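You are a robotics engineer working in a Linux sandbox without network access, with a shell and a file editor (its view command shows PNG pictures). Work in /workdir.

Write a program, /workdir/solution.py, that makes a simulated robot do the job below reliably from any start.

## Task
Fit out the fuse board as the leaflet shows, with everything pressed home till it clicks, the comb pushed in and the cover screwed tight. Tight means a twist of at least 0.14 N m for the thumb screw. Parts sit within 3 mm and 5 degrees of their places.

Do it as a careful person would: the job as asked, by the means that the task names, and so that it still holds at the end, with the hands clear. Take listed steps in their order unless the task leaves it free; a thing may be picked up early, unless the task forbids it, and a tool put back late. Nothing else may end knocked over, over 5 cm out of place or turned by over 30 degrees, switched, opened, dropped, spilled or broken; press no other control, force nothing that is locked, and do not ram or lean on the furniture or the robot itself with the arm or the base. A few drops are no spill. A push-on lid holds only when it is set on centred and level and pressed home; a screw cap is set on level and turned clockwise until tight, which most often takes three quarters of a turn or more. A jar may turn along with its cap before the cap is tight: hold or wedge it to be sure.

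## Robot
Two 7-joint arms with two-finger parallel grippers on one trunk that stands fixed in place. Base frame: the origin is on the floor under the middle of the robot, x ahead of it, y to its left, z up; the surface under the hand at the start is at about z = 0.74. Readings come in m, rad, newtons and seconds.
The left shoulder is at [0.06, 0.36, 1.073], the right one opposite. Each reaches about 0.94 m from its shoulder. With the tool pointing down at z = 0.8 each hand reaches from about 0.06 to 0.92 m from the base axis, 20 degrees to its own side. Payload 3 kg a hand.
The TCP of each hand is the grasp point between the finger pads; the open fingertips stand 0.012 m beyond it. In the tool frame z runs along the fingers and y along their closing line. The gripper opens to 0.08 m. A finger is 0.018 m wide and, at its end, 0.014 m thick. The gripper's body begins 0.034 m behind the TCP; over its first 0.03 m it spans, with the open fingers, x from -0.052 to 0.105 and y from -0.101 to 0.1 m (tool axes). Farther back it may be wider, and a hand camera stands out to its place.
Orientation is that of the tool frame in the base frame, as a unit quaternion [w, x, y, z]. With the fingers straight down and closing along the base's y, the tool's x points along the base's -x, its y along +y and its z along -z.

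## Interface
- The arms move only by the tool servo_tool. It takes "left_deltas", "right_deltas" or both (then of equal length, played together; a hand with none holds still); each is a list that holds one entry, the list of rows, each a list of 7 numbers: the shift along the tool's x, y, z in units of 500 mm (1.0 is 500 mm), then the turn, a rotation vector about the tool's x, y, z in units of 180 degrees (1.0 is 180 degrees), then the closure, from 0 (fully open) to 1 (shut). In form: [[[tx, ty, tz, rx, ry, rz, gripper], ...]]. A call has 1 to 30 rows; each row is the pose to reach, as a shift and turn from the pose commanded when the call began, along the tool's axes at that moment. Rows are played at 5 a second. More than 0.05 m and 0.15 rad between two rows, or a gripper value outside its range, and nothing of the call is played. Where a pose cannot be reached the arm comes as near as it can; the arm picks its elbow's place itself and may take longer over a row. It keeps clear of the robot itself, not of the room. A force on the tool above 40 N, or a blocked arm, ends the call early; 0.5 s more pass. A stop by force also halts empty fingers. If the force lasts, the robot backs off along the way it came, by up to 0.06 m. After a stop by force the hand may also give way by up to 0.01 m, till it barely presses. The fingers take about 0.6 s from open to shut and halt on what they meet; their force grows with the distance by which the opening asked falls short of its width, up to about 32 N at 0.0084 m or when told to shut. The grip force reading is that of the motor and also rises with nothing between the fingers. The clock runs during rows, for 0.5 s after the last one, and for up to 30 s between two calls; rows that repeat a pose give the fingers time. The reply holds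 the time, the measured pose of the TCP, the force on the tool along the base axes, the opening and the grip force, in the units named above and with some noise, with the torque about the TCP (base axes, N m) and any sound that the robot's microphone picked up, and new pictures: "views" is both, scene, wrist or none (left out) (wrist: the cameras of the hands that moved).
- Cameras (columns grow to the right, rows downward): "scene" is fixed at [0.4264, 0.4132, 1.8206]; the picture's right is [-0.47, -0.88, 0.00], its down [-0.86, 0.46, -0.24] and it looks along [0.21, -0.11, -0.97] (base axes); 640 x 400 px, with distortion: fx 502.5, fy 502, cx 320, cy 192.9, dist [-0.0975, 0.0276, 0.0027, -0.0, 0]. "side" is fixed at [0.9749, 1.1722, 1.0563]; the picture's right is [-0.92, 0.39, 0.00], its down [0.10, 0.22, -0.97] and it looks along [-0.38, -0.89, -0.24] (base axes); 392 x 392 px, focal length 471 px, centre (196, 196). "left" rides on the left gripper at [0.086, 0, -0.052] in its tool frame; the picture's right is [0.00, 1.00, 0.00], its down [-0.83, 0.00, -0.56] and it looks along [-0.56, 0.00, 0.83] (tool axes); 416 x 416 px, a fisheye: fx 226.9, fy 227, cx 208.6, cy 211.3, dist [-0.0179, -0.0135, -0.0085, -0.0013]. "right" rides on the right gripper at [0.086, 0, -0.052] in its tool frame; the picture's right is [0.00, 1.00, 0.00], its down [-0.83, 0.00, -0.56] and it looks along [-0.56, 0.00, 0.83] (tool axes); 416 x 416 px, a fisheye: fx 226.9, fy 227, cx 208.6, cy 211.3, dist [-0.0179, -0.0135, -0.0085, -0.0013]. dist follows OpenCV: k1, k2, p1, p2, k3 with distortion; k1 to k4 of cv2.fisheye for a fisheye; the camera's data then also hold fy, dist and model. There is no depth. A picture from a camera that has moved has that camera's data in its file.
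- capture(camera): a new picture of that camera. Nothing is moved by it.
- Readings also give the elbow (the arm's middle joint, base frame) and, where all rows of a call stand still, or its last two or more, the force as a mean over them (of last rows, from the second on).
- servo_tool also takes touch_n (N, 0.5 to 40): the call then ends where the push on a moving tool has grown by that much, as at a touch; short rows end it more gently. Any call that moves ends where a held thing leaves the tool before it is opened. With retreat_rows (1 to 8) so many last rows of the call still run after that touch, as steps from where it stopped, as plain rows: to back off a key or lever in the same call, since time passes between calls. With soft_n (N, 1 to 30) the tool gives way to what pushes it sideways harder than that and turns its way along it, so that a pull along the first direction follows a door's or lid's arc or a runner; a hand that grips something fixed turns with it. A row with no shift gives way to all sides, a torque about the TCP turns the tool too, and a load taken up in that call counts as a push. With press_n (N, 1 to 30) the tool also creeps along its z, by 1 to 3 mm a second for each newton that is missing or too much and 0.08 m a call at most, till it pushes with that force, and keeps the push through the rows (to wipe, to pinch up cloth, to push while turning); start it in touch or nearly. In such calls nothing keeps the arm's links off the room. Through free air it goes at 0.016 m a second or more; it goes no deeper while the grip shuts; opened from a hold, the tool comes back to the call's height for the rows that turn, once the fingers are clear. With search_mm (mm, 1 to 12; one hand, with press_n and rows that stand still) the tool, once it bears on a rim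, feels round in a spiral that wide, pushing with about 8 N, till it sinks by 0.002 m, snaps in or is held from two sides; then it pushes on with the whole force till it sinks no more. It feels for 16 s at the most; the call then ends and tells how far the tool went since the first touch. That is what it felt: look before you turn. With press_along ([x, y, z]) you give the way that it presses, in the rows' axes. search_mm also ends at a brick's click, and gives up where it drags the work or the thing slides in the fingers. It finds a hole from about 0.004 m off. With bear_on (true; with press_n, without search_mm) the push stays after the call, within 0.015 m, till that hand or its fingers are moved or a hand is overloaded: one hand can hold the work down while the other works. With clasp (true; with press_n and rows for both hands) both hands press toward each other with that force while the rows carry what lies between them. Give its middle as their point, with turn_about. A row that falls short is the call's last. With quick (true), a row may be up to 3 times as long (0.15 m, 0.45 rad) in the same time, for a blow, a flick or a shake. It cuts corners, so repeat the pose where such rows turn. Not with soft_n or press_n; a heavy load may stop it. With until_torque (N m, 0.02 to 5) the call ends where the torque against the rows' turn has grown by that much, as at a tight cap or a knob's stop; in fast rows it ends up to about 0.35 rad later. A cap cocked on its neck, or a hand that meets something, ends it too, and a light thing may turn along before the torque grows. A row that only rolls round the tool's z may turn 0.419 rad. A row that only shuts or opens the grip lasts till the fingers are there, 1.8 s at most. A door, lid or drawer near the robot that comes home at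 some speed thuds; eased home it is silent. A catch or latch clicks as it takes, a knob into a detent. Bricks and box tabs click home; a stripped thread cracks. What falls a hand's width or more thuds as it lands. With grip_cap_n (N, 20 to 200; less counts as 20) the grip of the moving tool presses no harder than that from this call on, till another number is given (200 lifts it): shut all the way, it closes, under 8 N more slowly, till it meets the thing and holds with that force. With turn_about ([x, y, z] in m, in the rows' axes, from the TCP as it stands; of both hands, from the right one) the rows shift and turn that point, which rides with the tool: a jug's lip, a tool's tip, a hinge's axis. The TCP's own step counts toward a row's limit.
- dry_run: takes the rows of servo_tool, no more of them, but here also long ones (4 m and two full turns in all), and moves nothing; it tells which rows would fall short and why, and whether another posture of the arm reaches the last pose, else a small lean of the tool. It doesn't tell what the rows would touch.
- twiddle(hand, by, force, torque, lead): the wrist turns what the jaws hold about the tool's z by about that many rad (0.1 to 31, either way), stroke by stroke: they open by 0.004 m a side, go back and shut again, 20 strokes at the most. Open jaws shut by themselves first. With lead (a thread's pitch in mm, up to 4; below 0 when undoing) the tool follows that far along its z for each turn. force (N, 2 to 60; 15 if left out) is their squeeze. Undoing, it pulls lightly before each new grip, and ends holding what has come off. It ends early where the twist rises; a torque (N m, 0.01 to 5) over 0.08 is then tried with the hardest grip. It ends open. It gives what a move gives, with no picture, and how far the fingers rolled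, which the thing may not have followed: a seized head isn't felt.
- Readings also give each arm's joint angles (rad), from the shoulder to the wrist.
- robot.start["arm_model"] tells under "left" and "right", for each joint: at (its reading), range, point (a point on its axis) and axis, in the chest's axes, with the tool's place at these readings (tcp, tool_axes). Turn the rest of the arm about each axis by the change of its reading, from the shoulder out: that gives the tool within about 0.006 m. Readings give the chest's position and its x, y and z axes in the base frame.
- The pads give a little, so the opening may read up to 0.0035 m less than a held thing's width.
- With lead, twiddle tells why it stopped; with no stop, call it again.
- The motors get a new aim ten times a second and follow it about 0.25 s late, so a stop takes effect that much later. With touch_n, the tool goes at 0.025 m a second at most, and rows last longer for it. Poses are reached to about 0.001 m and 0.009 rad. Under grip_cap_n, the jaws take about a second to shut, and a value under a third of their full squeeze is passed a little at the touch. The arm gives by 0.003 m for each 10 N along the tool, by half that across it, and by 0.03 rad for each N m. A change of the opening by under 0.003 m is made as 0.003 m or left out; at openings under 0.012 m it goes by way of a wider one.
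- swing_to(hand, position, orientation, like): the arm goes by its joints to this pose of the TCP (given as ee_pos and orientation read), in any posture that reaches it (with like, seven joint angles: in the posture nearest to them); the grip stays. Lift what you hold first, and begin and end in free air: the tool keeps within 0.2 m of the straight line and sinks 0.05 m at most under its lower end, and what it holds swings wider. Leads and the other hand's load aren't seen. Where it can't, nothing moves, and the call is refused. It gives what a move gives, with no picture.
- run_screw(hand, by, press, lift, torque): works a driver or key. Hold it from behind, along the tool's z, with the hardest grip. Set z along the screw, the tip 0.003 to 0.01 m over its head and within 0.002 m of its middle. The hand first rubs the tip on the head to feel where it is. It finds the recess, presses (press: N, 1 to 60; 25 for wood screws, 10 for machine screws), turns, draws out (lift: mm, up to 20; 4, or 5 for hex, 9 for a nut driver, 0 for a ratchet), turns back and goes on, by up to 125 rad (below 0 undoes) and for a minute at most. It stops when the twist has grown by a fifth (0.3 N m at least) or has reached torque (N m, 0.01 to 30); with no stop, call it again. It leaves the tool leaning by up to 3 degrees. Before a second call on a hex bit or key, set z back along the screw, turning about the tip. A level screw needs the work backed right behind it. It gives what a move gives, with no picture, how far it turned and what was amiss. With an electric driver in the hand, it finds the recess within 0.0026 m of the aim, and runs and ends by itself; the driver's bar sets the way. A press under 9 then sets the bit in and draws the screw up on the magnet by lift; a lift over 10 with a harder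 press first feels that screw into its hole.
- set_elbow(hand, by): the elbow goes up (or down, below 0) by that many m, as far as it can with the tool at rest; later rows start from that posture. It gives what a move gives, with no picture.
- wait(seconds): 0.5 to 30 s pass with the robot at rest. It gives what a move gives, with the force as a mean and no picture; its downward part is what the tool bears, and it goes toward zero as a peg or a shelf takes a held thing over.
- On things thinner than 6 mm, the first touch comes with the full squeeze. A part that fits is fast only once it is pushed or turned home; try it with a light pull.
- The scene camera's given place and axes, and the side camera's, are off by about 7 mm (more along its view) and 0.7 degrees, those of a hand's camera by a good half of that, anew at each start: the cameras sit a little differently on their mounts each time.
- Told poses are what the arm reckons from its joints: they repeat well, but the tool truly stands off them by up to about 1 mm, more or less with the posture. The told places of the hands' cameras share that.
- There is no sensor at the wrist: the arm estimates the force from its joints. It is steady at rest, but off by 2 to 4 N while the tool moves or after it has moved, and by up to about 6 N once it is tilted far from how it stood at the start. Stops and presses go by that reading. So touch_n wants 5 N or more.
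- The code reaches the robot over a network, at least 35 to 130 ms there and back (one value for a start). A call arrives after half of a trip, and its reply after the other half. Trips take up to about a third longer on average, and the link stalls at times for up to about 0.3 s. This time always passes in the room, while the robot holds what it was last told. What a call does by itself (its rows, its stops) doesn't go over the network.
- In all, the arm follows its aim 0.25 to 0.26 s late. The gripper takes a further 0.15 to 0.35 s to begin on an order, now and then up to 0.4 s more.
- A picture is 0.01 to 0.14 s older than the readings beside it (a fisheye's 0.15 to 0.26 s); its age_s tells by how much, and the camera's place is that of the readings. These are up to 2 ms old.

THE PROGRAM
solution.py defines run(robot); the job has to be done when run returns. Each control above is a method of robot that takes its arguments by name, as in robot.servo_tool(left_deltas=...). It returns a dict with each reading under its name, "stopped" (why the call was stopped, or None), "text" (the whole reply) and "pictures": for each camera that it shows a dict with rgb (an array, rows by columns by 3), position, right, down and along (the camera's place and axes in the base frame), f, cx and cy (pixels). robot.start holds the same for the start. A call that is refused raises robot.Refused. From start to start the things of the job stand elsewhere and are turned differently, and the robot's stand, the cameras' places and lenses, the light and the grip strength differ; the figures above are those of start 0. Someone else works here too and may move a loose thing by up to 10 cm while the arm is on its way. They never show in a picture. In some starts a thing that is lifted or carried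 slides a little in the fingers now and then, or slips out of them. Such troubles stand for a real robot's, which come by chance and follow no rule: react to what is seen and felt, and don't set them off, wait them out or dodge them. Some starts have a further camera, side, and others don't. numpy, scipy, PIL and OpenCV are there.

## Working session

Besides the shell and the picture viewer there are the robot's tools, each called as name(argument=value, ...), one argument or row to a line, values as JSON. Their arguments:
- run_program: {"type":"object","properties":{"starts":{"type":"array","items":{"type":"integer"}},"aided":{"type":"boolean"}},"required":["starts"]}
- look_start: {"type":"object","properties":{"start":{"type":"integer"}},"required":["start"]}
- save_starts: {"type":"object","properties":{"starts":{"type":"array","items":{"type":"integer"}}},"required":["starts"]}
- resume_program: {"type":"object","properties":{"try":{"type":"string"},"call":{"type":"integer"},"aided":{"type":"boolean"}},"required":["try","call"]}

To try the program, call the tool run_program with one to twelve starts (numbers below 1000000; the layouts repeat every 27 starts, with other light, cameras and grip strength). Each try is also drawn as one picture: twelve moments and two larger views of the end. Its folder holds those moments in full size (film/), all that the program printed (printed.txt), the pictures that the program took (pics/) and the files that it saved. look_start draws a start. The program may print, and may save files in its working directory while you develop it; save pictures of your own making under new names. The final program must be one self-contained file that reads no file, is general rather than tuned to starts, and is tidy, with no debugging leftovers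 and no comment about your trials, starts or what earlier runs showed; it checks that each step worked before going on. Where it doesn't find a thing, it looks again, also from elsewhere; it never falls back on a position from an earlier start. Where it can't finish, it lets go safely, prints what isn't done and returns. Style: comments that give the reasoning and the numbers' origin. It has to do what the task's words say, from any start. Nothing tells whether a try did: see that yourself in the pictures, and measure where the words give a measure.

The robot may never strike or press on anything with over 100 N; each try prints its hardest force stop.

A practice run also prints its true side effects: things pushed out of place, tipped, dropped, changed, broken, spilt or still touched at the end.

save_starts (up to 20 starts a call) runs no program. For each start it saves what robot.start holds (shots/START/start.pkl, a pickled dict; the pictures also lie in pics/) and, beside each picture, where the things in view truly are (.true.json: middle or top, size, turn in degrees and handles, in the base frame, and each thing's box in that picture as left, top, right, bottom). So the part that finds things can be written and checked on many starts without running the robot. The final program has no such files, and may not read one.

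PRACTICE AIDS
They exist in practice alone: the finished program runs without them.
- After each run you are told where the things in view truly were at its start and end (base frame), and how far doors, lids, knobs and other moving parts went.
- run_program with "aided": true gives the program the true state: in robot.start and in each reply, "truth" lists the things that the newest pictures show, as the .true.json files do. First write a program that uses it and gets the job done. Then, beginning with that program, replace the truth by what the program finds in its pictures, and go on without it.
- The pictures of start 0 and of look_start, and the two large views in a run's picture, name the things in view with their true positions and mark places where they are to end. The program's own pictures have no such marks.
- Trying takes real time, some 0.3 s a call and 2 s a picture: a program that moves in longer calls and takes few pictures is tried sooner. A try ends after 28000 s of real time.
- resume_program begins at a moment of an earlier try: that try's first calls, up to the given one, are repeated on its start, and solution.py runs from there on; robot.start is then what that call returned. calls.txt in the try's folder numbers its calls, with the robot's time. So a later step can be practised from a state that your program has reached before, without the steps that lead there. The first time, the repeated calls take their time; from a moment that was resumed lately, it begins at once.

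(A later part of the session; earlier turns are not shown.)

```bash
cd /workdir; cat src/65_kit.py src/70_scene.py
```

```text
# --------------------------------------------------------------------------------------
# The parts: where they go, and where they can be held.
# --------------------------------------------------------------------------------------

# Points all over a finger's pad, in the tool frame.
PAD = np.array([(x, 0, z) for x in np.linspace(-7.5, 7.5, 6) for z in np.linspace(-6.5, 10.5, 9)]) * MM
HALF_TURNS = [spin(), spin(z=np.pi), spin(y=np.pi), spin(x=np.pi)]
ON_END = [spin(y=side * np.pi / 2) for side in SIDES]
ON_SIDE = [spin(x=side * np.pi / 2) for side in SIDES]
# Costs are in one currency: 1 is about as bad as leaning the tool by 25 degrees.
REGRIP = 4  # for setting a part down on its way, to take it another way round
BLOCKER = 5  # for first taking another part out of the way
QUARTER = 12  # for each quarter turn that a part still lacks: more than any grip that makes one


def shift_mm(x=0.0, y=0.0, z=0.0):
    return shift(x * MM, y * MM, z * MM)


def tipped(angle, edge):
    """Tips a part toward the box's front by this many degrees, about its foot's edge at this y."""
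    return shift_mm(y=edge) @ spin(x=angle * DEG) @ shift_mm(y=-edge)


class Faces:
    """Two opposite faces of a part, across an axis: those of a block, given in millimetres."""

    def __init__(self, axis, *extents, turn=0.0, cost=0.0):
        self.low, self.high = np.transpose(extents) * MM
        self.frame, self.cost = spin(z=turn), cost
        self.closing = self.frame[:3, axis]
        self.width = self.high[axis] - self.low[axis]
        middle, half = (self.low + self.high) / 2, (self.high - self.low) / 2
        # Places for the TCP: dense near the borders, where the depth of the grip is decided.
        outward = [np.r_[0, h / 3, h * 0.6, h + np.array([-8, -5, -2, 1, 3.5, 6.5]) * MM].clip(0) for h in half]
        offsets = [np.unique(np.round(np.r_[-d, d] / (0.5 * MM))) * 0.5 * MM for d in outward]
        offsets[axis] = [0]
        self.points = apply(self.frame, middle + np.array(list(itertools.product(*offsets))))

    def clearance(self, axes, shape):
        """For each place: how far the fingers stay from what stands out beyond the faces, like a flange."""
        beyond = abs((shape.points - self.points[0]) @ self.closing) - self.width / 2
        points = (shape.points[(beyond > 0.7 * MM) & (beyond < 30 * MM)] - self.points[:, None]) @ axes
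        return np.maximum(abs(points[..., 0]) - 9 * MM, points[..., 2] - 12 * MM).min(1, initial=1)

    def contact(self, axes):
        """For a tool with these axes at each of the places: the share of its pad on the faces."""
        points = (self.points[:, None] + PAD @ axes.T) @ self.frame[:3, :3]
        return ((points > self.low) & (points < self.high)).all(2).mean(1)


class Thing:
    loose = False  # whether it may be taken out of the way
    lies = FACES[:1]  # the ways in which it can lie on a flat top

    def __init__(self, name, shape):
        self.name, self.shape = name, shape
        self.pose = None  # in the base frame; None while it is not known
        self.guess = None  # while it is lost: the pose at which to look for it first
        self.not_at = []  # places where it was looked for in vain

    def middle(self):
        return apply(self.guess if self.pose is None else self.pose, self.shape.middle)

    def lose(self, why):
        """Forgets the pose, and gives the Setback to raise."""
        self.guess, self.pose, self.not_at = self.pose, None, []
        return Setback(f"the {self.name} {why}")


class Part(Thing):
    """A thing to be fitted. `seat` is its place in the box; lengths here are in millimetres."""

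    loose = True
    lies = FACES
    turns = HALF_TURNS[:1]  # about its middle, that leave it the same
    keyed = True  # whether its turn about the vertical matters
    clicks = True
    resting = 0, 0, 1.5  # from its seat, where it stays when it is put in but not yet pushed home
    leeway = 2.5, 2.5, 2.5  # around the way from there to the seat
    entries = [(0, spin())]  # cost and pose, counted from there, where it may be let go
    poise = 5  # that high above, it is still clear of all that it could catch on
    aside = 0  # it comes down that far to the right, clear of its neighbour
    rests = [(0, spin())]  # cost and turn of each way to set it down on the bench

    def __init__(self, name, kind, shape, box, seat, faces):
        super().__init__(name, shape)
        self.kind, self.box, self.seat, self.faces = kind, box, shift_mm(*seat), faces
        middle = shift(z=shape.middle[2])
        self.twins = [middle @ turn @ inverse(middle) for turn in self.turns]
        self.home = False
        self.tried = []  # tool poses at which it could not be gripped or put down

    def place(self):
        """Where it rests in the box, in the base frame."""
        return self.box.pose @ self.seat @ shift_mm(*self.resting)

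    def offset(self):
        """The part's pose in the frame of its seat, for the twin that fits best."""
        T = inverse(self.box.pose @ self.seat) @ self.pose
        return max((T @ twin for twin in self.twins), key=np.trace)

    def is_in_place(self):
        offset, half = self.offset(), np.array(self.resting) / 2
        straight = np.linalg.norm(turn_of(offset)[:3 if self.keyed else 2]) < 5 * DEG
        return straight and (abs(offset[:3, 3] / MM - half) < abs(half) + self.leeway).all()

    def failures(self, tool):
        """How often things went wrong with the tool at about this pose."""
        return sum(distance < self.shape.radius + 0.01 and angle < 15 * DEG
                   for distance, angle in (apart(T, tool) for T in self.tried))

    def join_box(self):
        """The part is home: from now on it is a piece of the box, and helps to measure it."""
        box = self.box
        box.shape = Shape(box.shape.solids + [shifted(s, self.seat[:3, 3]) for s in self.shape.solids], 4)
        self.home, self.pose, self.guess = True, None, None


# `thumb` is how the fingertips press a part: the height, the tool's turn, and the opening.

class Bar(Part):
    turns = HALF_TURNS[:2]
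    thumb = 22.5, 90, 36
    # Upright, the hand's body often meets the leaflet. A bar that is let go tipped by less
    # than 28 degrees falls back onto its foot.
    entries = [(angle / 7, tipped(angle, -6)) for angle in (0, 6, 11, 16, 20)]
    rests = Part.rests + [(QUARTER, T) for T in ON_END] + [(2 * QUARTER, T) for T in ON_SIDE]

    def __init__(self, name, colour, box, x):
        faces = [Faces(1, span(0, 85), span(0, 12), (0, 15)), Faces(2, span(0, 80), span(0, 8.2), (0, 22.5))]
        super().__init__(name, name, bar_shape(colour), box, (x, 66, 4), faces)


class Plate(Part):
    turns = HALF_TURNS
    clicks = False
    resting, leeway = (0, 0, 0), (2.5, 2.5, 12)
    thumb = 25.5, 90, 16
    poise = 28
    # Held by its ends, it goes in until the fingertips are just above the wall.
    entries = [(height / 20, shift_mm(z=height)) for height in (0.5, 8, 11, 14)]
    rests = Part.rests + [(0.4, spin(x=side * 13 * DEG)) for side in SIDES] + [(QUARTER, T) for T in ON_END]

    def __init__(self, name, box, x):
        faces = [Faces(axis, span(0, 64), span(0, 11), (0, 25.5)) for axis in range(3)]
        super().__init__(name, "plate", plate_shape(), box, (x, 93.5, 8.5), faces)


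class Breaker(Part):
    thumb = 49.3, 0, 51
    poise, aside = 7.5, 3
    rests = Part.rests + [(QUARTER, T) for T in ON_END + ON_SIDE]

    def __init__(self, name, colour, box, first, ways=1):
        xs = span(0, ways * PITCH - 0.35)
        faces = [Faces(1, xs, span(0, 44.85), (49.3, 67.4)), Faces(0, xs, span(0, 82), (5.5, 49.3), cost=1),
                 Faces(0, xs, span(0, 44.85), (30, 67.4), cost=1)]
        faces += [Faces(2, xs, span(side * 31.7, 18.6), (0, 49.3), cost=1) for side in SIDES]
        seat = way(first + (ways - 1) / 2), 0, 5.8
        super().__init__(name, (colour, ways), breaker_shape(colour, ways), box, seat, faces)


class Comb(Part):
    turns = HALF_TURNS[::2]
    lies = FACES + [spin(x=-35 * DEG), spin(x=-145 * DEG)]  # the last two: on the tips of its pins
    clicks = False
    # It is laid on the ribs where a finger still fits between its spine and the breakers.
    resting = 0, -22.5, 0
    entries = [(angle / 10, shift_mm(z=0.3) @ tipped(angle, -10.1)) for angle in (5, 10, 15)]
    rests = Part.rests + [(QUARTER, T) for T in ON_END]

    def __init__(self, box):
        faces = [Faces(axis, span(0, 123.5), (-10.1, -2.4), (0, 16)) for axis in (1, 2)]
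        super().__init__("comb", "comb", comb_shape(), box, (way(7), -38.6, 25.4), faces)


class Cover(Part):
    lies = FACES[:1]
    clicks = False
    resting, poise = (0, 0, 0), 33

    def __init__(self, box):
        faces = [Faces(0, span(side * 118.85, 11.7), span(0, 42), (31, 47)) for side in SIDES]
        super().__init__("cover", "cover", cover_shape(), box, (0, 0, 33.5), faces)


class Plug(Part):
    turns = HALF_TURNS[:2]
    thumb = 17, 0, 10
    resting, poise, aside = (0, 0, 1), 7, 3
    # Tipped by less than 45 degrees, it falls onto the nearest face.
    rests = [(QUARTER * abs(turn) / 90 + abs(tip) / 25, spin(y=(turn + tip) * DEG))
             for turn in (0, 90, -90) for tip in (0, -25, 25)]

    def __init__(self, name, box, number):
        xs = span(0, 17.1)
        faces = [Faces(1, xs, span(0, 44.5), (7, 17)), Faces(1, xs, span(0, 51.6), (0, 17), cost=1),
                 Faces(0, xs, span(0, 44.5), (0, 17), cost=0.5), Faces(2, xs, span(0, 44.5), (0, 17))]
        super().__init__(name, "plug", plug_shape(), box, (way(number), 0, 59.5), faces)


class Screw(Part):
    turns = [spin(z=k * np.pi / 3) for k in range(6)]
    lies = FACES[:2] + [spin(x=69 * DEG)]  # the last one: on its tip and the knob's rim
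    keyed = clicks = False
    resting, poise = (0, 0, 4.2), 14  # on the start of its thread, which is six turns of 0.7 mm long
    rests = [(abs(angle - 69) / 25, spin(x=angle * DEG) @ turn) for turn in turns for angle in (45, 69, 112)]

    def __init__(self, name, box, corner):
        faces = [Faces(0, span(0, 19.6), span(0, 14), (20, 31.2), turn=k * np.pi / 6) for k in range(6)]
        super().__init__(name, "screw", screw_shape(), box, (*corner, 49.4), faces)


def leaflet_order(box):
    """The parts in the order of the leaflet's ten steps."""
    singles = enumerate(("yellow", "blue", "grey", "grey", "red", "green"), 5)
    return [Bar("neutral bar", "blue", box, -52), Bar("earth bar", "green", box, 52),
            Plate("left entry plate", box, -50), Plate("right entry plate", box, 50),
            Breaker("main switch", "red", box, 1, 2), Breaker("residual current switch", "blue", box, 3, 2),
            *(Breaker(f"{colour} breaker {number}", colour, box, number) for number, colour in singles),
            Comb(box), Cover(box),
            *(Plug(f"blanking plug {number}", box, number) for number in (11, 12)),
            *(Screw(f"thumb screw {number}", box, corner) for number, corner in enumerate(CORNERS, 1))]


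# --------------------------------------------------------------------------------------
# What is known about the bench, and how the left hand gets about in it and looks at it.
# --------------------------------------------------------------------------------------

CRUISE = BENCH + 95 * MM  # nothing but the leaflet stands higher than 82 mm
# Merits: a thing in plain view has 1.2 to 1.6 at its true pose, one in shade or before its own
# colour 0.7 and more, and a wrong pose under 0.5.
SURE, FOUND = 1.15, 0.6
GRIPPED = (0.01, 0.0003, 0.01, 0.01, 0.2, 0.01)  # a held part can only slide and turn between the pads
LEVELS = 20  # voxels of 4 mm, up to the top of the full box


class Scene:
    def __init__(self, robot):
        self.robot = robot
        self.arm, self.helper = Arm(robot, "left"), Arm(robot, "right")
        self.camera = Camera(robot.start["pictures"]["left"])
        self.box, self.leaflet = Thing("box", box_shape()), Thing("leaflet", leaflet_shape())
        self.rack = Thing("rack", rack_shape())
        self.parts = leaflet_order(self.box)
        self.bench = None
        self.held = None  # the part in the hand
        self.in_hand = None  # and its pose in the tool frame
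        self.chance = np.random.default_rng(0)  # so that a second look comes from other sides

    def known(self, *without):
        return [t for t in (self.box, self.leaflet, self.rack, *self.parts)
                if t.pose is not None and t is not self.held and t not in without]

    def solids(self, *without):
        return [(t.shape, t.pose) for t in self.known(*without)]

    def missing(self):
        return [p for p in self.parts if p.pose is None and not p.home]

    # Getting about

    def body(self, tool):
        """The hand, and what it holds, as (shape, pose)."""
        hand = hand_shape(round(self.arm.opening / MM)), tool
        return [hand] + ([(self.held.shape, tool @ self.in_hand)] if self.held else [])

    def above(self, tool, level=CRUISE):
        """The tool raised or lowered so that all that moves with it is just above this level."""
        return shift(z=level - min(apply(T, s.corners)[:, 2].min() for s, T in self.body(tool))) @ tool

    def is_free(self, tool, relief):
        return all(relief.headroom(shape, T[:3, :3], T[None, :3, 3])[0] > 2 * MM for shape, T in self.body(tool))

    def rise(self, level=CRUISE):
        goal = self.above(self.arm.pose, level)
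        if goal[2, 3] > self.arm.pose[2, 3] + 3 * MM:
            self.arm.follow([goal], stride=0.02)

    def travel(self, goal):
        """Goes to a pose above the things, bending the way round the leaflet where needed."""
        arm = self.arm
        joints = arm.posture(goal)
        wide, narrow = (Relief(self.solids(), gap) for gap in (12 * MM, 1 * MM))
        if joints is None or not self.is_free(goal, narrow):
            raise NoWay("a pose is out of reach")
        route = arm.route(goal, joints)
        route = [max(T, self.above(T), key=lambda X: X[2, 3]) for T in route[:-1]] + [goal]
        bulge = np.sqrt(np.sin(np.pi * np.arange(1, len(route) + 1) / len(route)).clip(0))
        away = -self.leaflet.pose[:3, 1] if self.leaflet.pose is not None else UP
        for relief, detour in itertools.product((wide, narrow), (0, 0.03, 0.06, 0.1, 0.15)):
            way = [shift(*(share * detour * away)) @ T for share, T in zip(bulge, route)]
            if all(self.is_free(T, relief) for T in way[:-1]):
                return arm.move(*way)
        raise NoWay("there is no free way")

    def descend(self, goal, force=8):
        """Goes to a pose among the things, feeling its way. Returns how far it stayed short."""
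        stopped = self.arm.follow([goal], touch_n=force)
        if stopped and "changed by as much" not in stopped:
            raise Setback(stopped)
        return np.linalg.norm(goal[:3, 3] - self.arm.pose[:3, 3])

    # Looking

    def look(self):
        """A picture from where the hand is. It also shows whether a held part has slid."""
        picture = self.robot.capture(camera="left")["pictures"]["left"]
        hand = [(hand_shape(round(self.arm.opening / MM), False), self.arm.pose)]
        if self.held:
            self.check_hold(View(self.camera, picture, hand))
        return View(self.camera, picture, hand + self.body(self.arm.pose)[1:])

    def look_from(self, tools, count=99):
        """Pictures from so many of the poses as can be reached."""
        views = []
        for tool in tools:
            if len(views) < count:
                with contextlib.suppress(NoWay):
                    self.travel(max(tool, self.above(tool), key=lambda T: T[2, 3]))
                    views.append(self.look())
        return views

    def viewpoint(self, point, height, turn):
        """A tool pose above a point, drawn in to where the arm is at ease."""
        shoulder = self.arm.points[0, :2]
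        bearing = np.arctan2(*(point[:2] - shoulder)[::-1])
        radius = np.clip(np.linalg.norm(point[:2] - shoulder), 0.37, 0.76)
        return shift(*shoulder, BENCH + height) @ spin(z=bearing) @ shift(x=radius) @ spin(z=turn) @ DOWN

    def overview(self, turn):
        """Pictures of all that the left arm can reach, from above the leaflet's top."""
        stops = (0.45, 30), (0.7, 22), (0.7, 0), (0.45, 0), (0.45, -30), (0.45, -55), (0.7, -45), (0.7, -22)
        points = [self.arm.points[0] + spin(z=bearing * DEG)[:3, 0] * radius for radius, bearing in stops]
        return self.look_from([self.viewpoint(point, 0.34, turn) for point in points])

    def look_round(self, point):
        """Pictures of a place from four sides; from higher up where the leaflet is in the way."""
        views = []
        for turn in (np.array([-135, -45, 45, 135]) + self.chance.uniform(-10, 10, 4)) * DEG:
            # The camera looks ahead of the fingers, so the hand stands back a little.
            views += self.look_from([self.viewpoint(point, height, turn) @ shift(x=back) for height, back in
                                     ((0.16, 0.04), (0.16, 0), (0.24, 0.04), (0.24, 0), (0.34, 0))], 1)
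        return views

    def look_at_box(self):
        """Measures the box from over each end, as the hand stands when it holds the cover."""
        stops = (100, 90), (-100, 90), (0, 0), (0, 180)
        self.measure(self.box, self.look_from(
            [self.box.pose @ shift_mm(x, -10, 130) @ spin(z=turn * DEG) @ DOWN for x, turn in stops], 2))

    def measure(self, thing, views):
        """Refines a thing's pose by new pictures. If they do not show it there, it is lost."""
        search = Search(views, self.solids(thing))
        merit, T = search.relocate(thing.shape, thing.pose)
        note("measure", thing.name, merit=merit, edges=search.edge_support(thing.shape, T), moved=mm(inverse(thing.pose) @ T))
        snap(views, thing.shape, T, self.solids(thing))
        # The box fills the picture, so its colours fit even when it has been moved: edges decide.
        if merit < FOUND or thing is self.box and search.edge_support(thing.shape, T) < 0.3:
            raise thing.lose("is not where it was")
        thing.pose = T

    def check_hold(self, view):
        """Finds the held part between the fingers. If it has slid, the step has to be thought over."""
        shape, tool = self.held.shape, self.arm.pose
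        search = Search([view], self.solids())
        expected = tool @ self.in_hand

        def settle(T):
            T = fit(shape, T, [view], search.known, GRIPPED, tool)
            return search.merit(shape, T), T

        # It keeps its place unless another one fits clearly better.
        merit, T = settle(expected)
        turns = (0,) if search.edge_support(shape, T) > 0.45 else (0, -35, 35, -70, 70)
        slid = [settle(search.polish(shape, tool @ spin(y=turn * DEG) @ self.in_hand, [2, 4, 0], tool)) for turn in turns]
        merit, T = max([(merit + 0.12, T)] + slid, key=lambda found: found[0])
        distance, angle = apart(*(X @ shift(*shape.middle) for X in (expected, T)))
        (before, _, shown), (after, _, _) = (view.find(apply(inverse(view.pose) @ X, shape.points)) for X in (expected, T))
        drift = np.median(np.linalg.norm(after - before, axis=1)[shown]) if shown.any() else 0
        note("hold", self.held.name, merit=merit, edges=search.edge_support(shape, T), drift=drift, moved=mm(inverse(tool) @ T @ inverse(self.in_hand)))
        snap([view], shape, T, search.known)
        # One picture tells a small part's pose only to 3 pixels, or to 3 mm and 4 degrees: under
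        # that, the pose from before the grip is the better one.
        has_slid = drift > 3 and (distance > 3 * MM or angle > 4 * DEG)
        if has_slid or isinstance(self.held, Cover):
            self.in_hand = inverse(tool) @ T
        if has_slid:
            raise Setback(f"the {self.held.name} has slid in the fingers")

    # Finding

    def on_bench(self, points):
        return self.bench.margin(points) > 0

    def survey(self):
        """Finds the box, calibrates the camera on it, and then finds everything else."""
        box, leaflet = self.box, self.leaflet
        # Both hands go up above the leaflet, and the right one out of the way to its own side.
        for arm in (self.helper, self.arm):
            arm.move(shift(z=BENCH + 0.35 - arm.pose[2, 3]) @ arm.pose)
        self.helper.move(shift(*self.helper.points[0, :2], BENCH + 0.35) @ shift(0.3, -0.1) @ DOWN)
        self.camera.error, views = np.eye(4), []
        for turn in (0, 90 * DEG, -60 * DEG):
            box.pose = leaflet.pose = None
            views += self.overview(turn)
            balance(self.camera, views)
            search = Search(views)
            search.set_region(np.array([0.7, 0.3]), 0.55, 0.27, 12 * MM)
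            merits = []
            for thing in (box, leaflet):
                merit, thing.pose = search.find(thing.shape, thing.lies, lambda points: points[..., 0] > 0)
                search.explain(thing.shape, thing.pose)
                merits.append(merit)
            note("survey", merits=np.round(merits, 2).tolist())
            if min(merits) > FOUND:
                break
        else:
            raise Setback("the box or the leaflet was not found")

        # x, y, z in the box's frame, the tool's turn, and its lean about its x and y.
        stops = ((0, -60, 340, 90, 0, 0), (0, -10, 170, 90, 0, 0), (0, -20, 130, 170, 0, 0), (0, -20, 130, 10, 0, 0),
                 (0, -30, 135, 90, 25, 0), (0, -30, 135, 90, -25, 0), (0, -60, 130, 90, 0, 25), (0, 0, 130, 90, 0, -20))
        close = self.look_from([box.pose @ shift_mm(x, y, z) @ spin(z=turn * DEG) @ DOWN @ spin(x=a * DEG, y=b * DEG)
                                for x, y, z, turn, a, b in stops])
        box.pose = calibrate(self.camera, box.shape, box.pose, close, self.solids(box))
        self.measure(box, close)
        search = Search(views + close, self.solids(leaflet))
        leaflet.pose = search.refine(leaflet.shape, leaflet.pose, LYING)
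        search.explain(leaflet.shape, leaflet.pose)
        self.bench = Bench(search, box.pose)
        self.find_standing(search)
        self.bench = Bench(search, box.pose)

    def find_standing(self, search):
        """Finds the parts that stand on the bench; large ones first, as they could hide small ones."""
        def order(part):
            return isinstance(part, Plug), part.shape.mark == PAINT["grey"], -np.prod(part.shape.high - part.shape.low)

        search.set_region(self.box.middle(), 0.52, 0.085, 4 * MM)
        merit, T = search.find(rack_shape(RACK_HOLES), FACES[:1], self.on_bench)
        note("found rack", merit=merit, at=mm(T))
        # These pictures are from far off, and each find is looked at again before it is gripped.
        if merit > FOUND / 2:
            self.rack.pose = T
            search.explain(rack_shape(RACK_HOLES), T)
            for screw, x in zip((p for p in self.parts if isinstance(p, Screw)), RACK_HOLES):
                screw.pose = T @ shift_mm(x, 0, 6)
        for part in sorted((p for p in self.parts if not isinstance(p, Screw)), key=order):
            merit, T = search.find(part.shape, FACES[:1], self.on_bench)
            note("found", part.name, merit=merit, at=mm(T))
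            if merit > FOUND / 2:
                part.pose = T
                search.explain(part.shape, T)

    def seek(self, search, thing, point):
        """The merit and the pose of a thing that may have fallen anyhow near this point."""
        shape = thing.shape
        search.set_region(point, 0.22, 0.15, max(4 * MM, shape.radius / 20))
        found = [search.find(shape, thing.lies, self.on_bench)]
        if thing.loose:
            # It may also lie on something, or lean against it, and it may be about where it was.
            T = search.refine(shape, search.relocate(shape, thing.guess)[1], LOOSE)
            found.append((search.merit(shape, T), T))
            levels = round(LEVELS * 4 * MM / search.step)
            if max(f[0] for f in found) < SURE:
                found.append(search.find(shape, thing.lies, self.on_bench, levels))
            merit, T = max(found, key=lambda f: f[0])
            if merit < SURE:
                search.set_region(apply(T, shape.middle), shape.radius + 0.04, 0.15, search.step)
                found.append(search.find(shape, slants(), self.on_bench, levels))
            T = search.refine(shape, max(found, key=lambda f: f[0])[1], LOOSE)
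            found.append((search.merit(shape, T), T))
            # Flat on the bench is the likeliest, and is measured best.
            found[0] = found[0][0] + 0.08, found[0][1]
        note("seek", thing.name, found=[(round(m, 2), mm(T).tolist()) for m, T in found])
        return max(found, key=lambda f: f[0])

    def review(self, point):
        """Looks round a point, checks the known things there, and seeks those that are missing."""
        views = self.look_round(point)
        keep(self, views, point)
        search = Search(views, [(self.leaflet.shape, self.leaflet.pose)])
        for things in ([self.box], [p for p in self.parts if not p.home and p is not self.held]):
            for thing in things:
                if thing.pose is not None and search.shows(thing.shape, thing.pose):
                    merit, thing.pose = search.relocate(thing.shape, thing.pose)
                    note("review", thing.name, merit=merit)
                    if merit < FOUND:
                        thing.lose("has been moved")
            for thing in things:
                if thing.pose is not None:
                    search.explain(thing.shape, thing.pose)
            for thing in things:
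                if thing.pose is None and thing.guess is not None and np.linalg.norm((thing.middle() - point)[:2]) < 0.25:
                    merit, T = self.seek(search, thing, point)
                    snap(views, thing.shape, T, search.known, 4)
                    if merit > FOUND:
                        thing.pose, thing.guess = T, None
                        search.explain(thing.shape, T)

    def find_again(self, thing):
        """Looks for a thing where it was last, and then all over the bench."""
        def untried(points):
            return np.all([self.on_bench(points)] + [np.linalg.norm(points[..., :2] - place[:2], axis=-1) > 0.08
                                                     for place in thing.not_at], 0)

        last = thing.guess
        if last is not None:
            self.review(thing.middle())
        if thing.pose is None:
            search = Search(self.overview(self.chance.uniform(-1.5, 1.5)), self.solids())
            search.set_region(self.bench.points.mean(0), 0.55, 0.1, max(4 * MM, thing.shape.radius / 20))
            levels = 3 if isinstance(thing, Screw) else 1  # it may stand in the rack
            thing.guess = search.find(thing.shape, thing.lies, untried, levels)[1]
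            thing.not_at.append(thing.middle())
            self.review(thing.middle())
        if thing.pose is None:
            thing.guess = last
            raise Setback(f"the {thing.name} was not found")
```

```bash
cd /workdir; cat src/75_plan.py
```

```text
# --------------------------------------------------------------------------------------
# Choosing grips.
# --------------------------------------------------------------------------------------

LEANS = np.array([0, -10, 10, -20, 20, -32, 32, -45, 45, -58, 58]) * DEG
PLAYS = (7 * MM, 0), (4 * MM, 0.3), (2.5 * MM, 0.8)  # between an open finger and its part, with the cost
LET_GO = 2.5 * MM  # each finger's way when it lets go
TIGHT = 1 * MM  # the hand is placed to within that

Hold = collections.namedtuple("Hold", "cost grasp width opening blocker")  # grasp: the tool in the part's frame


def lean_cost(axes):
    """For a tool with these axes: upright is best, and the fingers have to close sideways."""
    lean = np.arccos(np.clip(-axes[..., 2, 2], -1, 1))
    return np.where((lean < 60 * DEG) & (abs(axes[..., 2, 1]) < 0.6), (lean / (30 * DEG)) ** 2 + 0.5 * lean, np.inf)


def reach_cost(scene, tool):
    """For the arm's posture at this pose and on the way down to it."""
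    postures = [scene.arm.posture(T) for T in (tool, scene.above(tool))]
    if any(joints is None for joints in postures):
        return np.inf
    # The forearm and the wrist, about 65 mm in radius, have to stay clear of the things too.
    elbow, wrist = scene.arm.forward(postures[0])[1][3:5]
    links = np.linspace(elbow, wrist, 8)
    near = scene.solids() if links[:, 2].min() < CRUISE + 0.065 else [(scene.leaflet.shape, scene.leaflet.pose)]
    if min(links[:, 2].min() - BENCH, *(s.distances(apply(inverse(T), links)).min() for s, T in near)) < 0.065:
        return np.inf
    return 4 * max(0, 0.8 - min(joints[3] for joints in postures))


class Room:
    """The room for the hand among some things. The loose ones, but for one, could be taken away."""

    def __init__(self, things, but=None, tight=TIGHT):
        self.tight = tight
        self.loose = [t for t in things if t.loose and t is not but]
        self.levels = [(Relief([(t.shape, t.pose) for t in some], gap), cost) for some, gap, cost in (
            ([t for t in things if t is not but], 3.5 * MM, 1), (things, tight, BLOCKER),
            ([t for t in things if t not in self.loose], tight, np.inf))]

    def costs(self, opening, axes, places):
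        hand = hand_shape(round(opening / MM))
        costs = np.zeros(len(places))
        for relief, cost in self.levels:
            open_ = np.flatnonzero(costs > 0) if cost > BLOCKER else np.arange(len(places))
            costs[open_[relief.headroom(hand, axes, places[open_]) < self.tight]] = cost
        return costs

    def cost(self, opening, tool):
        return self.costs(opening, tool[:3, :3], tool[None, :3, 3])[0]

    def blocker(self, opening, tool):
        """The loose thing that is most in the way of the hand at this pose, if any."""
        if self.cost(opening, tool) < BLOCKER:
            return None
        hand = hand_shape(round(opening / MM))
        return min(self.loose, key=lambda t: Relief([(t.shape, t.pose)], TIGHT).headroom(
            hand, tool[:3, :3], tool[None, :3, 3])[0])


def approaches(part):
    """Per direction of the tool: its axes, the part's width, and places with their costs.

    Firm, central and upright grips cost least, and one that has failed is not tried again soon.
    """
    up = part.pose[2, :3]
    for faces in part.faces:
        down = unit((faces.closing @ up) * faces.closing - up)
        lever = np.linalg.norm(np.cross(faces.points - part.shape.middle, up), axis=1)
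        for side, lean in itertools.product(SIDES, LEANS):
            closing = side * faces.closing
            axes = np.c_[np.cross(closing, down), closing, down] @ spin(y=lean)[:3, :3]
            cost = faces.cost + lean_cost(part.pose[:3, :3] @ axes)
            if np.isfinite(cost):
                cost += 2 * part.failures(part.pose @ pose(part.shape.middle, axes))
                contact, clearance = faces.contact(axes), faces.clearance(axes, part.shape)
                costs = (cost + (lever - lever.min()) / (15 * MM) + 3 * (1 - np.sqrt(contact))
                         + np.maximum(0, 3 * MM - clearance) / (2 * MM))
                usable = (contact > 0.15) & (clearance > 0.8 * MM)
                if usable.any():
                    yield axes, faces.width, faces.points[usable], costs[usable]


def seats(part):
    """(cost, pose) of each way in which the part may be let go at its place."""
    return [(cost, part.place() @ entry @ twin) for cost, entry in part.entries for twin in part.twins]


def free_spots(scene, part, start):
    """Two places on the bare bench: well clear of all things, easy to reach, and near the start."""
    bench, radius = scene.bench, part.shape.radius
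    free = Relief(scene.solids(part), bench.STEP).at(bench.points) == 0
    clear = ndimage.distance_transform_edt(free.reshape(bench.SIZE, -1)).ravel() * bench.STEP
    reach = np.linalg.norm(bench.points[:, :2] - scene.arm.points[0, :2], axis=1)
    # A leaning hand needs about 0.13 m around the part. The leaflet hides what is behind it.
    worth = (np.minimum(clear, max(0.13, radius + 0.02)) + 2 * np.minimum(bench.room, radius + 0.03)
             - 0.7 * np.maximum(abs(reach - 0.58) - 0.1, 0) - 0.06 * np.linalg.norm(bench.points - start, axis=1)
             - (apply(inverse(scene.leaflet.pose), bench.points)[:, 1] > -0.1))
    first = bench.points[worth.argmax()]
    return first, bench.points[np.where(np.linalg.norm(bench.points - first, axis=1) > 0.1, worth, -9).argmax()]


def on_spot(shape, spot, turn):
    """The pose of a shape that is turned this way and touches the bench, with its middle over the spot."""
    T = pose(spot, turn[:3, :3]) @ shift(*-shape.middle)
    return shift(z=BENCH - apply(T, shape.corners)[:, 2].min()) @ T


def stopovers(scene, part, start):
    """(cost, pose) of each way in which the part may be set down on the bench."""
    return [(REGRIP + cost + 0.5 * k, on_spot(part.shape, spot, spin(z=bearing + yaw * DEG) @ rest))
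            for k, spot in enumerate(free_spots(scene, part, start))
            for bearing in [np.arctan2(*(spot - scene.arm.points[0])[1::-1])]
            for yaw in (0, 90, 180, 270) for cost, rest in part.rests]


def plan(scene, part, targets):
    """The best Hold to bring a part to one of several (cost, pose), or None."""
    if not part.keyed:
        # A round part can be gripped at any turn: one pair of its faces is set level and square to the arm.
        axis, reach = part.pose[:3, 2], part.pose[:3, 3] - scene.arm.points[0]
        across = unit(np.cross(axis, reach if abs(axis[2]) > 0.95 else UP))
        part.pose = pose(part.pose[:3, 3], np.c_[across, np.cross(axis, across), axis])
    ways = list(approaches(part))
    here, there = Room(scene.known(), part), Room(scene.known(part))

    @functools.cache
    def pick(i):
        """Per place of a direction: its cost with the room around it, and the best opening."""
        axes, width, points, costs = ways[i]
        if reach_cost(scene, part.pose @ pose(points[costs.argmin()], axes)) == np.inf:
            return costs + np.inf, None
        where = part.pose[:3, :3] @ axes, apply(part.pose, points)
        openings = np.minimum([width + 2 * play for play, _ in PLAYS], 0.08)
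        room = np.array([here.costs(opening, *where) + extra for opening, (_, extra) in zip(openings, PLAYS)])
        # On their way to the faces, the fingers may not meet anything either.
        return costs + np.maximum(room.min(0), there.costs(width + 4 * MM, *where)), openings[room.argmin(0)]

    best, chosen = np.inf, None
    extras, turns = np.array([extra for extra, _ in targets]), np.array([T[:3, :3] for _, T in targets])
    bounds = np.array([costs.min() + extras + lean_cost(turns @ axes) for axes, _, _, costs in ways])
    for i, k in zip(*np.unravel_index(bounds.argsort(None), (len(ways), len(targets)))):
        least = bounds[i, k]
        if least >= best - 0.2:
            break
        (axes, width, points, plain), (costs, openings), T = ways[i], pick(i), targets[k][1]
        costs = costs + least - plain.min()
        hopeful = np.flatnonzero(costs < best)
        if len(hopeful):
            costs = costs[hopeful] + there.costs(width + 2 * LET_GO, T[:3, :3] @ axes, apply(T, points[hopeful]))
            j = hopeful[costs.argmin()]
            grasp = pose(points[j], axes)
            if costs.min() < best:
                cost = costs.min() + reach_cost(scene, part.pose @ grasp) + reach_cost(scene, T @ grasp)
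                if cost < best:
                    best, chosen = cost, (grasp, width, openings[j], T)
    if chosen is None:
        return None
    grasp, width, opening, T = chosen
    return Hold(best, grasp, width, opening, here.blocker(opening, part.pose @ grasp)
                or there.blocker(width + 4 * MM, part.pose @ grasp) or there.blocker(width + 2 * LET_GO, T @ grasp))


def plan_drag(scene, part):
    """For a part that cannot be gripped: a pose of the shut fingers on its top, and a step toward more room."""
    shape, T, hand = part.shape, part.pose, hand_shape(0)
    others, own = Relief(scene.solids(part), TIGHT), Relief([(shape, T)], 0.25 * MM)
    ways = np.array([spin(z=k * 22.5 * DEG)[:3, 0] for k in range(16)])
    around = part.middle() + np.concatenate([ways * (shape.radius + gap) for gap in (-0.01, 0.01, 0.03)])

    def cost(step):
        """The mean height of the things around its new place, and what it would have to climb on its way."""
        headroom = others.headroom(shape, T[:3, :3], T[:3, 3] + np.linspace(0, step, 8))
        overhang = max(0, shape.radius - scene.bench.margin(part.middle() + step))
        # A little chance is mixed in, so that a drag that did nothing is not just repeated.
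        return (others.at(around + step).mean() + 2 * (min(headroom[0], 0) - headroom.min()) + 2 * overhang
                + scene.chance.uniform(0, 4 * MM))

    top = apply(T, shape.skin[0])
    top = top[top[:, 2] - BENCH > own.at(top) - 2.5 * MM][:80]
    for step in sorted([*(20 * MM * ways), *(40 * MM * ways)], key=cost):
        for lean, yaw in itertools.product(LEANS[:5], range(0, 360, 30)):
            axes = (spin(z=yaw * DEG) @ DOWN @ spin(y=lean))[:3, :3]
            places = top - own.headroom(hand, axes, top)[:, None] * UP
            room = np.min([others.headroom(hand, axes, places + share * step) for share in (0, 0.5, 1)], 0)
            if room.max() > 3 * MM:
                tool = pose(min(places[room > 3 * MM], key=lambda p: np.linalg.norm((p - part.middle())[:2])), axes)
                if reach_cost(scene, tool) + reach_cost(scene, shift(*step) @ tool) < np.inf:
                    return tool, step
    raise part.lose("is out of the hand's reach where it seems to be")
```

```bash
cd /workdir; cat src/80_job.py
```

```text
# --------------------------------------------------------------------------------------
# The job. Each step starts from what is known now, so a setback only costs a few more steps.
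# --------------------------------------------------------------------------------------

STEPS = 30  # for one part, before the job is given up; three are enough when all goes well
PUSH = 30  # N; the task says that push fits take up to about 25
TORQUE = 0.2  # N m; tight is 0.14, and the arm's estimate is good to about 0.04
THREAD_PITCH = 0.7  # mm
EMPTY = 1.5 * MM  # an opening under that holds nothing: the thinnest thing is a pin of 2.6 mm


class Job(Scene):
    def __init__(self, robot):
        super().__init__(robot)
        self.stalls = 0  # how often the part has not gone in since it was last gripped

    def work(self):
        for _ in range(2):
            if self.bench is None:
                self.attempt(self.survey)
        for part in self.parts if self.bench else []:
            for _ in range(STEPS):
                if not part.home:
                    self.attempt(self.step, part)
            if not part.home:
                return
            note("HOME", part.name, save=self)

    def attempt(self, step, *arguments):
        """Brings the hand back above the things, notes what it still holds, and takes a step."""
        try:
            if self.held and self.arm.opening < EMPTY:
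                self.held.pose = self.arm.pose @ self.in_hand
                self.held.lose("has slipped out")
                self.held = None
            if self.held and self.arm.clicked:
                self.let_go(self.arm.pose @ self.in_hand)
            self.rise()
            step(*arguments)
        except (Setback, self.robot.Refused) as setback:
            print(f"Setback: {setback}")

    def step(self, part):
        if self.box.pose is None:
            self.find_again(self.box)
        elif self.held:
            self.deliver(self.held is part and self.stalls < 2)
        elif part.pose is None:
            self.find_again(part)
        elif lost := [p for p in self.missing() if p.guess is not None]:
            # Where it lies, it could be in the way. If it does not show now, its turn will come.
            self.review(lost[0].middle())
            lost[0].guess = None
        elif isinstance(part, Screw) and self.turning_room(self.box.pose) < 8 * MM:
            self.slide_box()
        elif part.is_in_place() and self.stalls < 2:
            self.finish(part)
        else:
            self.fetch(part)

    def stand_clear(self):
        """Sets down what the hand may still hold, and takes it well away from the work."""
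        for _ in range(4):
            if self.held:
                self.attempt(self.deliver, False)
        self.attempt(self.rise, BENCH + 0.3)

    # Fetching

    def is_in_box(self, part):
        return (abs(apply(inverse(self.box.pose), part.middle())[:2]) < self.box.shape.high[:2]).all()

    def fetch(self, part):
        """Picks up the part or, where another one is in the way, that one."""
        others = [p for p in self.known(part) if p.loose]
        strays = [p for p in others if self.is_in_box(p)]
        if strays:
            mover = strays[0]
            hold = plan(self, mover, stopovers(self, mover, mover.middle()))
        else:
            alike = [p for p in others if p.kind == part.kind and not self.is_in_box(part)]
            mover, hold = part, self.easiest([part] + alike)
        for _ in range(3):
            if hold and hold.blocker:
                mover = hold.blocker
                hold = plan(self, mover, stopovers(self, mover, mover.middle()))
        note("plan", mover.name, hold=hold and (round(float(hold.cost), 1), mm(hold.grasp), round(hold.opening * 1e3), hold.blocker and hold.blocker.name))
        if hold is None or hold.blocker or len(mover.tried) > 2:
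            return self.drag(mover)
        if isinstance(mover, Cover):
            self.look_at_box()  # the cover will hide it
        tool = mover.pose @ hold.grasp
        try:
            self.pick(mover, hold)
        except Setback:
            mover.tried.append(tool)
            raise

    def easiest(self, alike):
        """Of parts that are alike, the first one swaps with the easiest. Returns its Hold."""
        part, holds = alike[0], []
        for other in alike:
            hold = plan(self, other, seats(part))
            if hold is None or hold.cost > REGRIP:
                hold = plan(self, other, seats(part) + stopovers(self, other, other.middle()))
            holds.append(hold)
        costs = [hold.cost if hold else np.inf for hold in holds]
        other, hold = alike[np.argmin(costs)], holds[np.argmin(costs)]
        part.pose, other.pose, part.tried, other.tried = other.pose, part.pose, other.tried, part.tried
        return hold._replace(blocker=other) if hold and hold.blocker is part else hold

    def pick(self, part, hold):
        arm, views = self.arm, []
        arm.set_opening(hold.opening)
        self.travel(self.above(part.pose @ hold.grasp))
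        planned = part.pose
        for height in (25 * MM, 0):
            views.append(self.look())
            self.measure(part, views)
            if np.linalg.norm(apply(planned, part.shape.middle) - part.middle()) > 6 * MM:
                return  # too far off for the room that was planned with
            if self.descend(shift(z=height) @ part.pose @ hold.grasp) > 2.5 * MM:
                raise part.lose("is not as free as it seemed")
        arm.grip(0)
        note("gripped", opening=arm.opening * 1e3, width=hold.width * 1e3, off=mm(inverse(arm.pose) @ part.pose @ hold.grasp))
        # The pads give by about a millimetre.
        if abs(arm.opening + MM - hold.width) > 3 * MM:
            arm.grip(hold.opening)
            raise part.lose("did not come between the fingers")
        self.held, self.in_hand, self.stalls, arm.clicked, part.tried = part, inverse(hold.grasp), 0, False, []

    def drag(self, part):
        """Wipes a part out of its corner with the fingertips."""
        arm = self.arm
        tool, step = plan_drag(self, part)
        note("drag", part.name, tool=mm(tool), step=step * 1e3)
        arm.set_opening(0)
        self.travel(self.above(tool))
        try:
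            if self.descend(shift(z=-6 * MM) @ tool, 6) < 12 * MM:
                arm.wipe(step)
                part.pose = shift(*step) @ part.pose
        finally:
            part.lose("has been dragged")
            part.tried = []

    # Delivering

    def deliver(self, into_box):
        """Takes the held part to its place or, if this grip does not allow that, to the bench."""
        part, start = self.held, self.arm.pose[:3, 3]
        seat = self.best_target(seats(part)) if into_box else None
        target = self.best_target(stopovers(self, part, start)) if seat is None else seat
        if target is None:
            # As a last resort it is set down just as it hangs under the upright hand.
            spot = free_spots(self, part, start)[0]
            target = on_spot(part.shape, spot, self.viewpoint(spot, 0, self.chance.uniform(-2, 2)) @ self.in_hand)
        try:
            if seat is None:
                self.set_down(part, target)
            else:
                self.insert(part, inverse(self.box.pose) @ seat)
        except NoWay:
            part.tried.append(target @ inverse(self.in_hand))
            self.stalls += 1
            raise

    def best_target(self, targets):
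        """The cheapest of several (cost, pose) that the part can be brought to as it is held."""
        room = Room(self.known(), tight=0.3 * MM)
        best, chosen = np.inf, None
        for cost, T in targets:
            tool = T @ inverse(self.in_hand)
            cost += lean_cost(tool[:3, :3]) + 2 * self.held.failures(tool)
            if cost < best:
                crowding = room.cost(self.arm.opening + MM + 2 * LET_GO, tool)
                cost += np.inf if crowding >= BLOCKER else crowding + reach_cost(self, tool)
                if cost < best:
                    best, chosen = cost, T
        return chosen

    def let_go(self, T):
        """Opens the fingers a little. The part is expected to come to rest at this pose."""
        self.held.pose, self.held = T, None
        self.arm.grip(self.arm.opening + MM + 2 * LET_GO)
        self.rise()

    def set_down(self, part, T):
        tool = T @ inverse(self.in_hand)
        self.travel(self.above(tool))
        self.look()
        self.descend(shift(z=-3 * MM) @ tool, 6)
        T = self.arm.pose @ self.in_hand
        note("set down", part.name, at=mm(T))
        # It tips over onto the face that is nearest to the bench.
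        lie = max(part.lies, key=lambda lie: lie[2, :3] @ T[2, :3])
        tilt = Rotation.align_vectors([UP], [T[:3, :3] @ lie[2, :3]])[0].as_matrix()
        self.let_go(on_spot(part.shape, apply(T, part.shape.middle) * (1, 1, 0), pose(turn=tilt) @ T))
        self.stalls = 0
        if np.trace(tilt) < 2.99:
            part.lose("has tipped over")

    def insert(self, part, entry):
        """Lowers the held part to `entry`, a pose in the box's frame, and lets it go there."""
        arm, box = self.arm, self.box

        def foot(T):
            return apply(T, part.shape.corners)[:, 2].min()

        def tool(x, z):
            return box.pose @ shift(x, 0, z) @ entry @ inverse(self.in_hand)

        def proud():
            return foot(arm.pose @ self.in_hand) - foot(box.pose @ entry)

        fall = foot(box.pose @ entry) - part.place()[2, 3]
        self.travel(self.above(tool(part.aside * MM, 0)))
        views = []
        for x in (part.aside * MM, 0):
            views.append(self.look())
            if not isinstance(part, Cover):
                self.measure(box, views)
            # On the step to the side it may meet its neighbour a little early, which is a good guide.
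            if self.descend(tool(x, part.poise * MM - fall)) > 3 * MM:
                raise self.stall(part)
        self.descend(tool(0, 0 if fall > 2 * MM else -4 * MM), 6)
        note("lowered", proud=proud() * 1e3, entry=mm(inverse(part.seat) @ entry), at=mm(inverse(part.place()) @ arm.pose @ self.in_hand))
        if proud() > 2.5 * MM:
            self.look()
            arm.feel_round(2.5)
            note("felt", proud=proud() * 1e3, at=mm(inverse(part.place()) @ arm.pose @ self.in_hand))
            if proud() > 2.5 * MM:
                raise self.stall(part)
            if part.aside and not arm.clicked:
                # Feeling round drags the box along, and takes the part along its row.
                self.measure(box, [self.look()])
                self.descend(tool(0, 1.5 * MM))
                self.descend(tool(0, -4 * MM), 6)
        twin = max(part.twins, key=lambda twin: np.trace(inverse(part.seat) @ entry @ twin))
        if part.clicks and apart(entry @ twin, part.seat)[1] < DEG:
            arm.press(PUSH)
            note("pressed", clicked=arm.clicked)
        if isinstance(part, Cover):
            # Feeling round drags the box along; it now stands under the cover.
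            box.pose = shift(*((arm.pose @ self.in_hand)[:3, 3] - part.place()[:3, 3]) * (1, 1, 0)) @ box.pose
        self.let_go(part.place() @ inverse(twin))

    def stall(self, part):
        """Counts a failure to go in. After the second one, the box is looked at from all sides."""
        self.stalls += 1
        if self.stalls > 1:
            self.box.lose("may not be as it seems")
        return Setback(f"the {part.name} did not go in")

    # Pushing home

    def finish(self, part):
        if isinstance(part, Screw):
            self.tighten(part)
        elif isinstance(part, Comb):
            self.push_comb(part)
        elif isinstance(part, Cover):
            self.check_cover(part)
        elif not self.arm.clicked:
            self.press_home(part)
        part.join_box()
        self.stalls, self.arm.clicked = 0, False

    def hover(self, tools, opening):
        """Goes above the best of several poses in the box's frame, and returns that one."""
        room = Room([self.leaflet], tight=0.3 * MM)
        costs = [room.cost(opening, self.box.pose @ T) + reach_cost(self, self.box.pose @ T) for T in tools]
        if min(costs) >= BLOCKER:
            raise NoWay("the hand has no room over the box")
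        self.arm.set_opening(opening)
        self.travel(self.above(self.box.pose @ tools[np.argmin(costs)]))
        return tools[np.argmin(costs)]

    def confirm(self, part, T):
        """Looks whether the part is at this pose in the box, and measures both."""
        views = [self.look()]
        part.pose = self.box.pose @ T
        self.measure(self.box, views)
        part.pose = self.box.pose @ T
        self.measure(part, views)
        note("confirm", part.name, offset=mm(part.offset()))
        if not part.is_in_place():
            raise part.lose("is not in its place")

    def press_home(self, part):
        """Presses a part down with the fingertips."""
        arm, box = self.arm, self.box
        height, turn, opening = part.thumb
        T = inverse(box.pose) @ part.pose
        # The fingertips stand 12 mm beyond the TCP.
        tool = self.hover([part.seat @ shift_mm(part.aside / 2, 0, height + 12) @ spin(z=(turn + half) * DEG) @ DOWN
                           for half in (0, 180)], opening * MM)
        self.confirm(part, T)
        self.descend(shift(z=-5 * MM) @ box.pose @ tool, 6)
        note("touch", tool=mm(inverse(box.pose @ tool) @ arm.pose))
        if arm.pose[2, 3] > (box.pose @ tool)[2, 3] - 3 * MM:
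            arm.press(PUSH)
        proud = arm.pose[2, 3] - (box.pose @ tool)[2, 3]
        note("fingertips", proud=proud * 1e3)
        self.rise()
        # A part that has clicked unheard lies 1.5 mm lower than one that has not.
        if not arm.clicked and not -2 * MM < proud < (0.5 if part.clicks else 1.5) * MM:
            self.stalls += 1
            raise part.lose("did not go home")

    def push_comb(self, comb):
        """Slides the comb along the ribs till its pins are in the breakers."""
        box = self.box
        T = inverse(box.pose) @ comb.pose
        # One finger goes down behind the comb and the other outside the wall. The hand leans
        # back from the toggles; its finger's outer face is then 34 mm ahead of the TCP.
        tool = self.hover([shift_mm(way(7), -111, 35) @ spin(x=10 * DEG) @ spin(z=half) @ DOWN for half in (0, np.pi)],
                          40 * MM)
        self.confirm(comb, T)
        if self.descend(box.pose @ tool) > 3 * MM:
            raise comb.lose("is in the finger's way")
        self.descend(box.pose @ shift_mm(y=29) @ tool)
        note("pushed", at=mm(inverse(box.pose @ tool) @ self.arm.pose))
        self.descend(box.pose @ shift_mm(y=23) @ tool)
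        self.rise()
        self.confirm(comb, comb.seat)
        if comb.offset()[1, 3] < -1.5 * MM:
            raise Setback("the comb is not fully in")

    def check_cover(self, cover):
        """With the cover counted as a piece of the box, pictures from both ends have to fit it."""
        box, shape = self.box, self.box.shape
        cover.join_box()
        try:
            self.look_at_box()
        except Setback:
            cover.guess = box.guess @ cover.seat
            raise
        finally:
            box.shape, cover.home = shape, False

    # The screws

    def turning_room(self, T):
        """With the box at this pose: the least room of a hand that turns over a corner of it.

        The hand's body sweeps a circle of 108 mm, 118 mm above the bench, that has to miss the
        leaflet. Upright it reaches 0.8 m from the shoulder.
        """
        corners = apply(T, np.array([(x, y, 118) for x, y in CORNERS]) * MM)
        circle = np.array([spin(z=k * 10 * DEG)[:3, 0] for k in range(36)]) * 108 * MM
        swept = apply(inverse(self.leaflet.pose), (corners[:, None] + circle).reshape(-1, 3))
        reach = np.linalg.norm(corners[:, :2] - self.arm.points[0, :2], axis=1)
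        return min(self.leaflet.shape.distances(swept).min(), 0.8 - reach.max())

    def slide_box(self):
        """Draws the box by the breakers' noses just far enough for the hand to turn the screws."""
        arm, box = self.arm, self.box
        others = Relief(self.solids(box), 3 * MM)
        steps = sorted((shift_mm(x, y) for x, y in itertools.product(range(-150, 151, 5), repeat=2)),
                       key=lambda T: np.linalg.norm(T[:2, 3]))
        rim = box.shape.corners[:8]
        step = next((T for T in steps if self.turning_room(T @ box.pose) > 18 * MM
                     and self.bench.margin(apply(T @ box.pose, rim)).min() > 0
                     and others.headroom(box.shape, box.pose[:3, :3], (T @ box.pose)[None, :3, 3])[0] > -MM), None)
        note("slide", step=None if step is None else mm(step), room=self.turning_room(box.pose) * 1e3)
        if step is None:
            raise Setback("there is no room to turn the screws")
        tool = self.hover([shift_mm(z=78.5) @ spin(z=half) @ DOWN for half in (0, np.pi)], 56 * MM)
        self.measure(box, [self.look()])
        if self.descend(box.pose @ tool) > 2 * MM:
            raise box.lose("is not as free as it seemed")
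        arm.grip(0)
        start = arm.pose
        try:
            self.descend(step @ start, 20)
        finally:
            box.pose = arm.pose @ inverse(start) @ box.pose
            box.pose = shift(*box.pose[:2, 3], BENCH) @ spin(z=heading(box.pose))
            arm.grip(56 * MM)
        self.rise()
        self.look_at_box()

    def tighten(self, screw):
        arm, box = self.arm, self.box
        T = inverse(box.pose) @ screw.pose
        # The pads take the knob's upper 8 mm and end 6 mm above the cover.
        tool = self.hover([screw.seat @ shift_mm(z=35) @ spin(z=turn * DEG) @ DOWN for turn in range(0, 360, 45)], 28 * MM)
        self.confirm(screw, T)
        if self.descend(box.pose @ shift(z=screw.offset()[2, 3] / 2) @ tool) > 2 * MM:
            raise screw.lose("is in the fingers' way")
        # A stop counts when the next call, too, stops before it has made a whole stroke.
        stops, turned = 0, 0
        for _ in range(8):
            rolled, tight = arm.twiddle(25, TORQUE, THREAD_PITCH)
            stops, turned = stops + 1 if tight and (not stops or rolled < 2) else int(tight), turned + rolled
            if stops == 2:
                break
        self.rise()
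        if stops < 2:
            raise screw.lose("turns without getting tight")
        # After fewer than its six turns it may have jammed: then the picture has to show it low.
        if turned < 5 * 2 * np.pi:
            self.confirm(screw, screw.seat)


def run(robot):
    job = Job(robot)
    job.work()
    job.stand_clear()
    left = [part.name for part in job.parts if not part.home]
    print("Not done: " + ", ".join(left) if left else "The fuse board is fitted out.")
```

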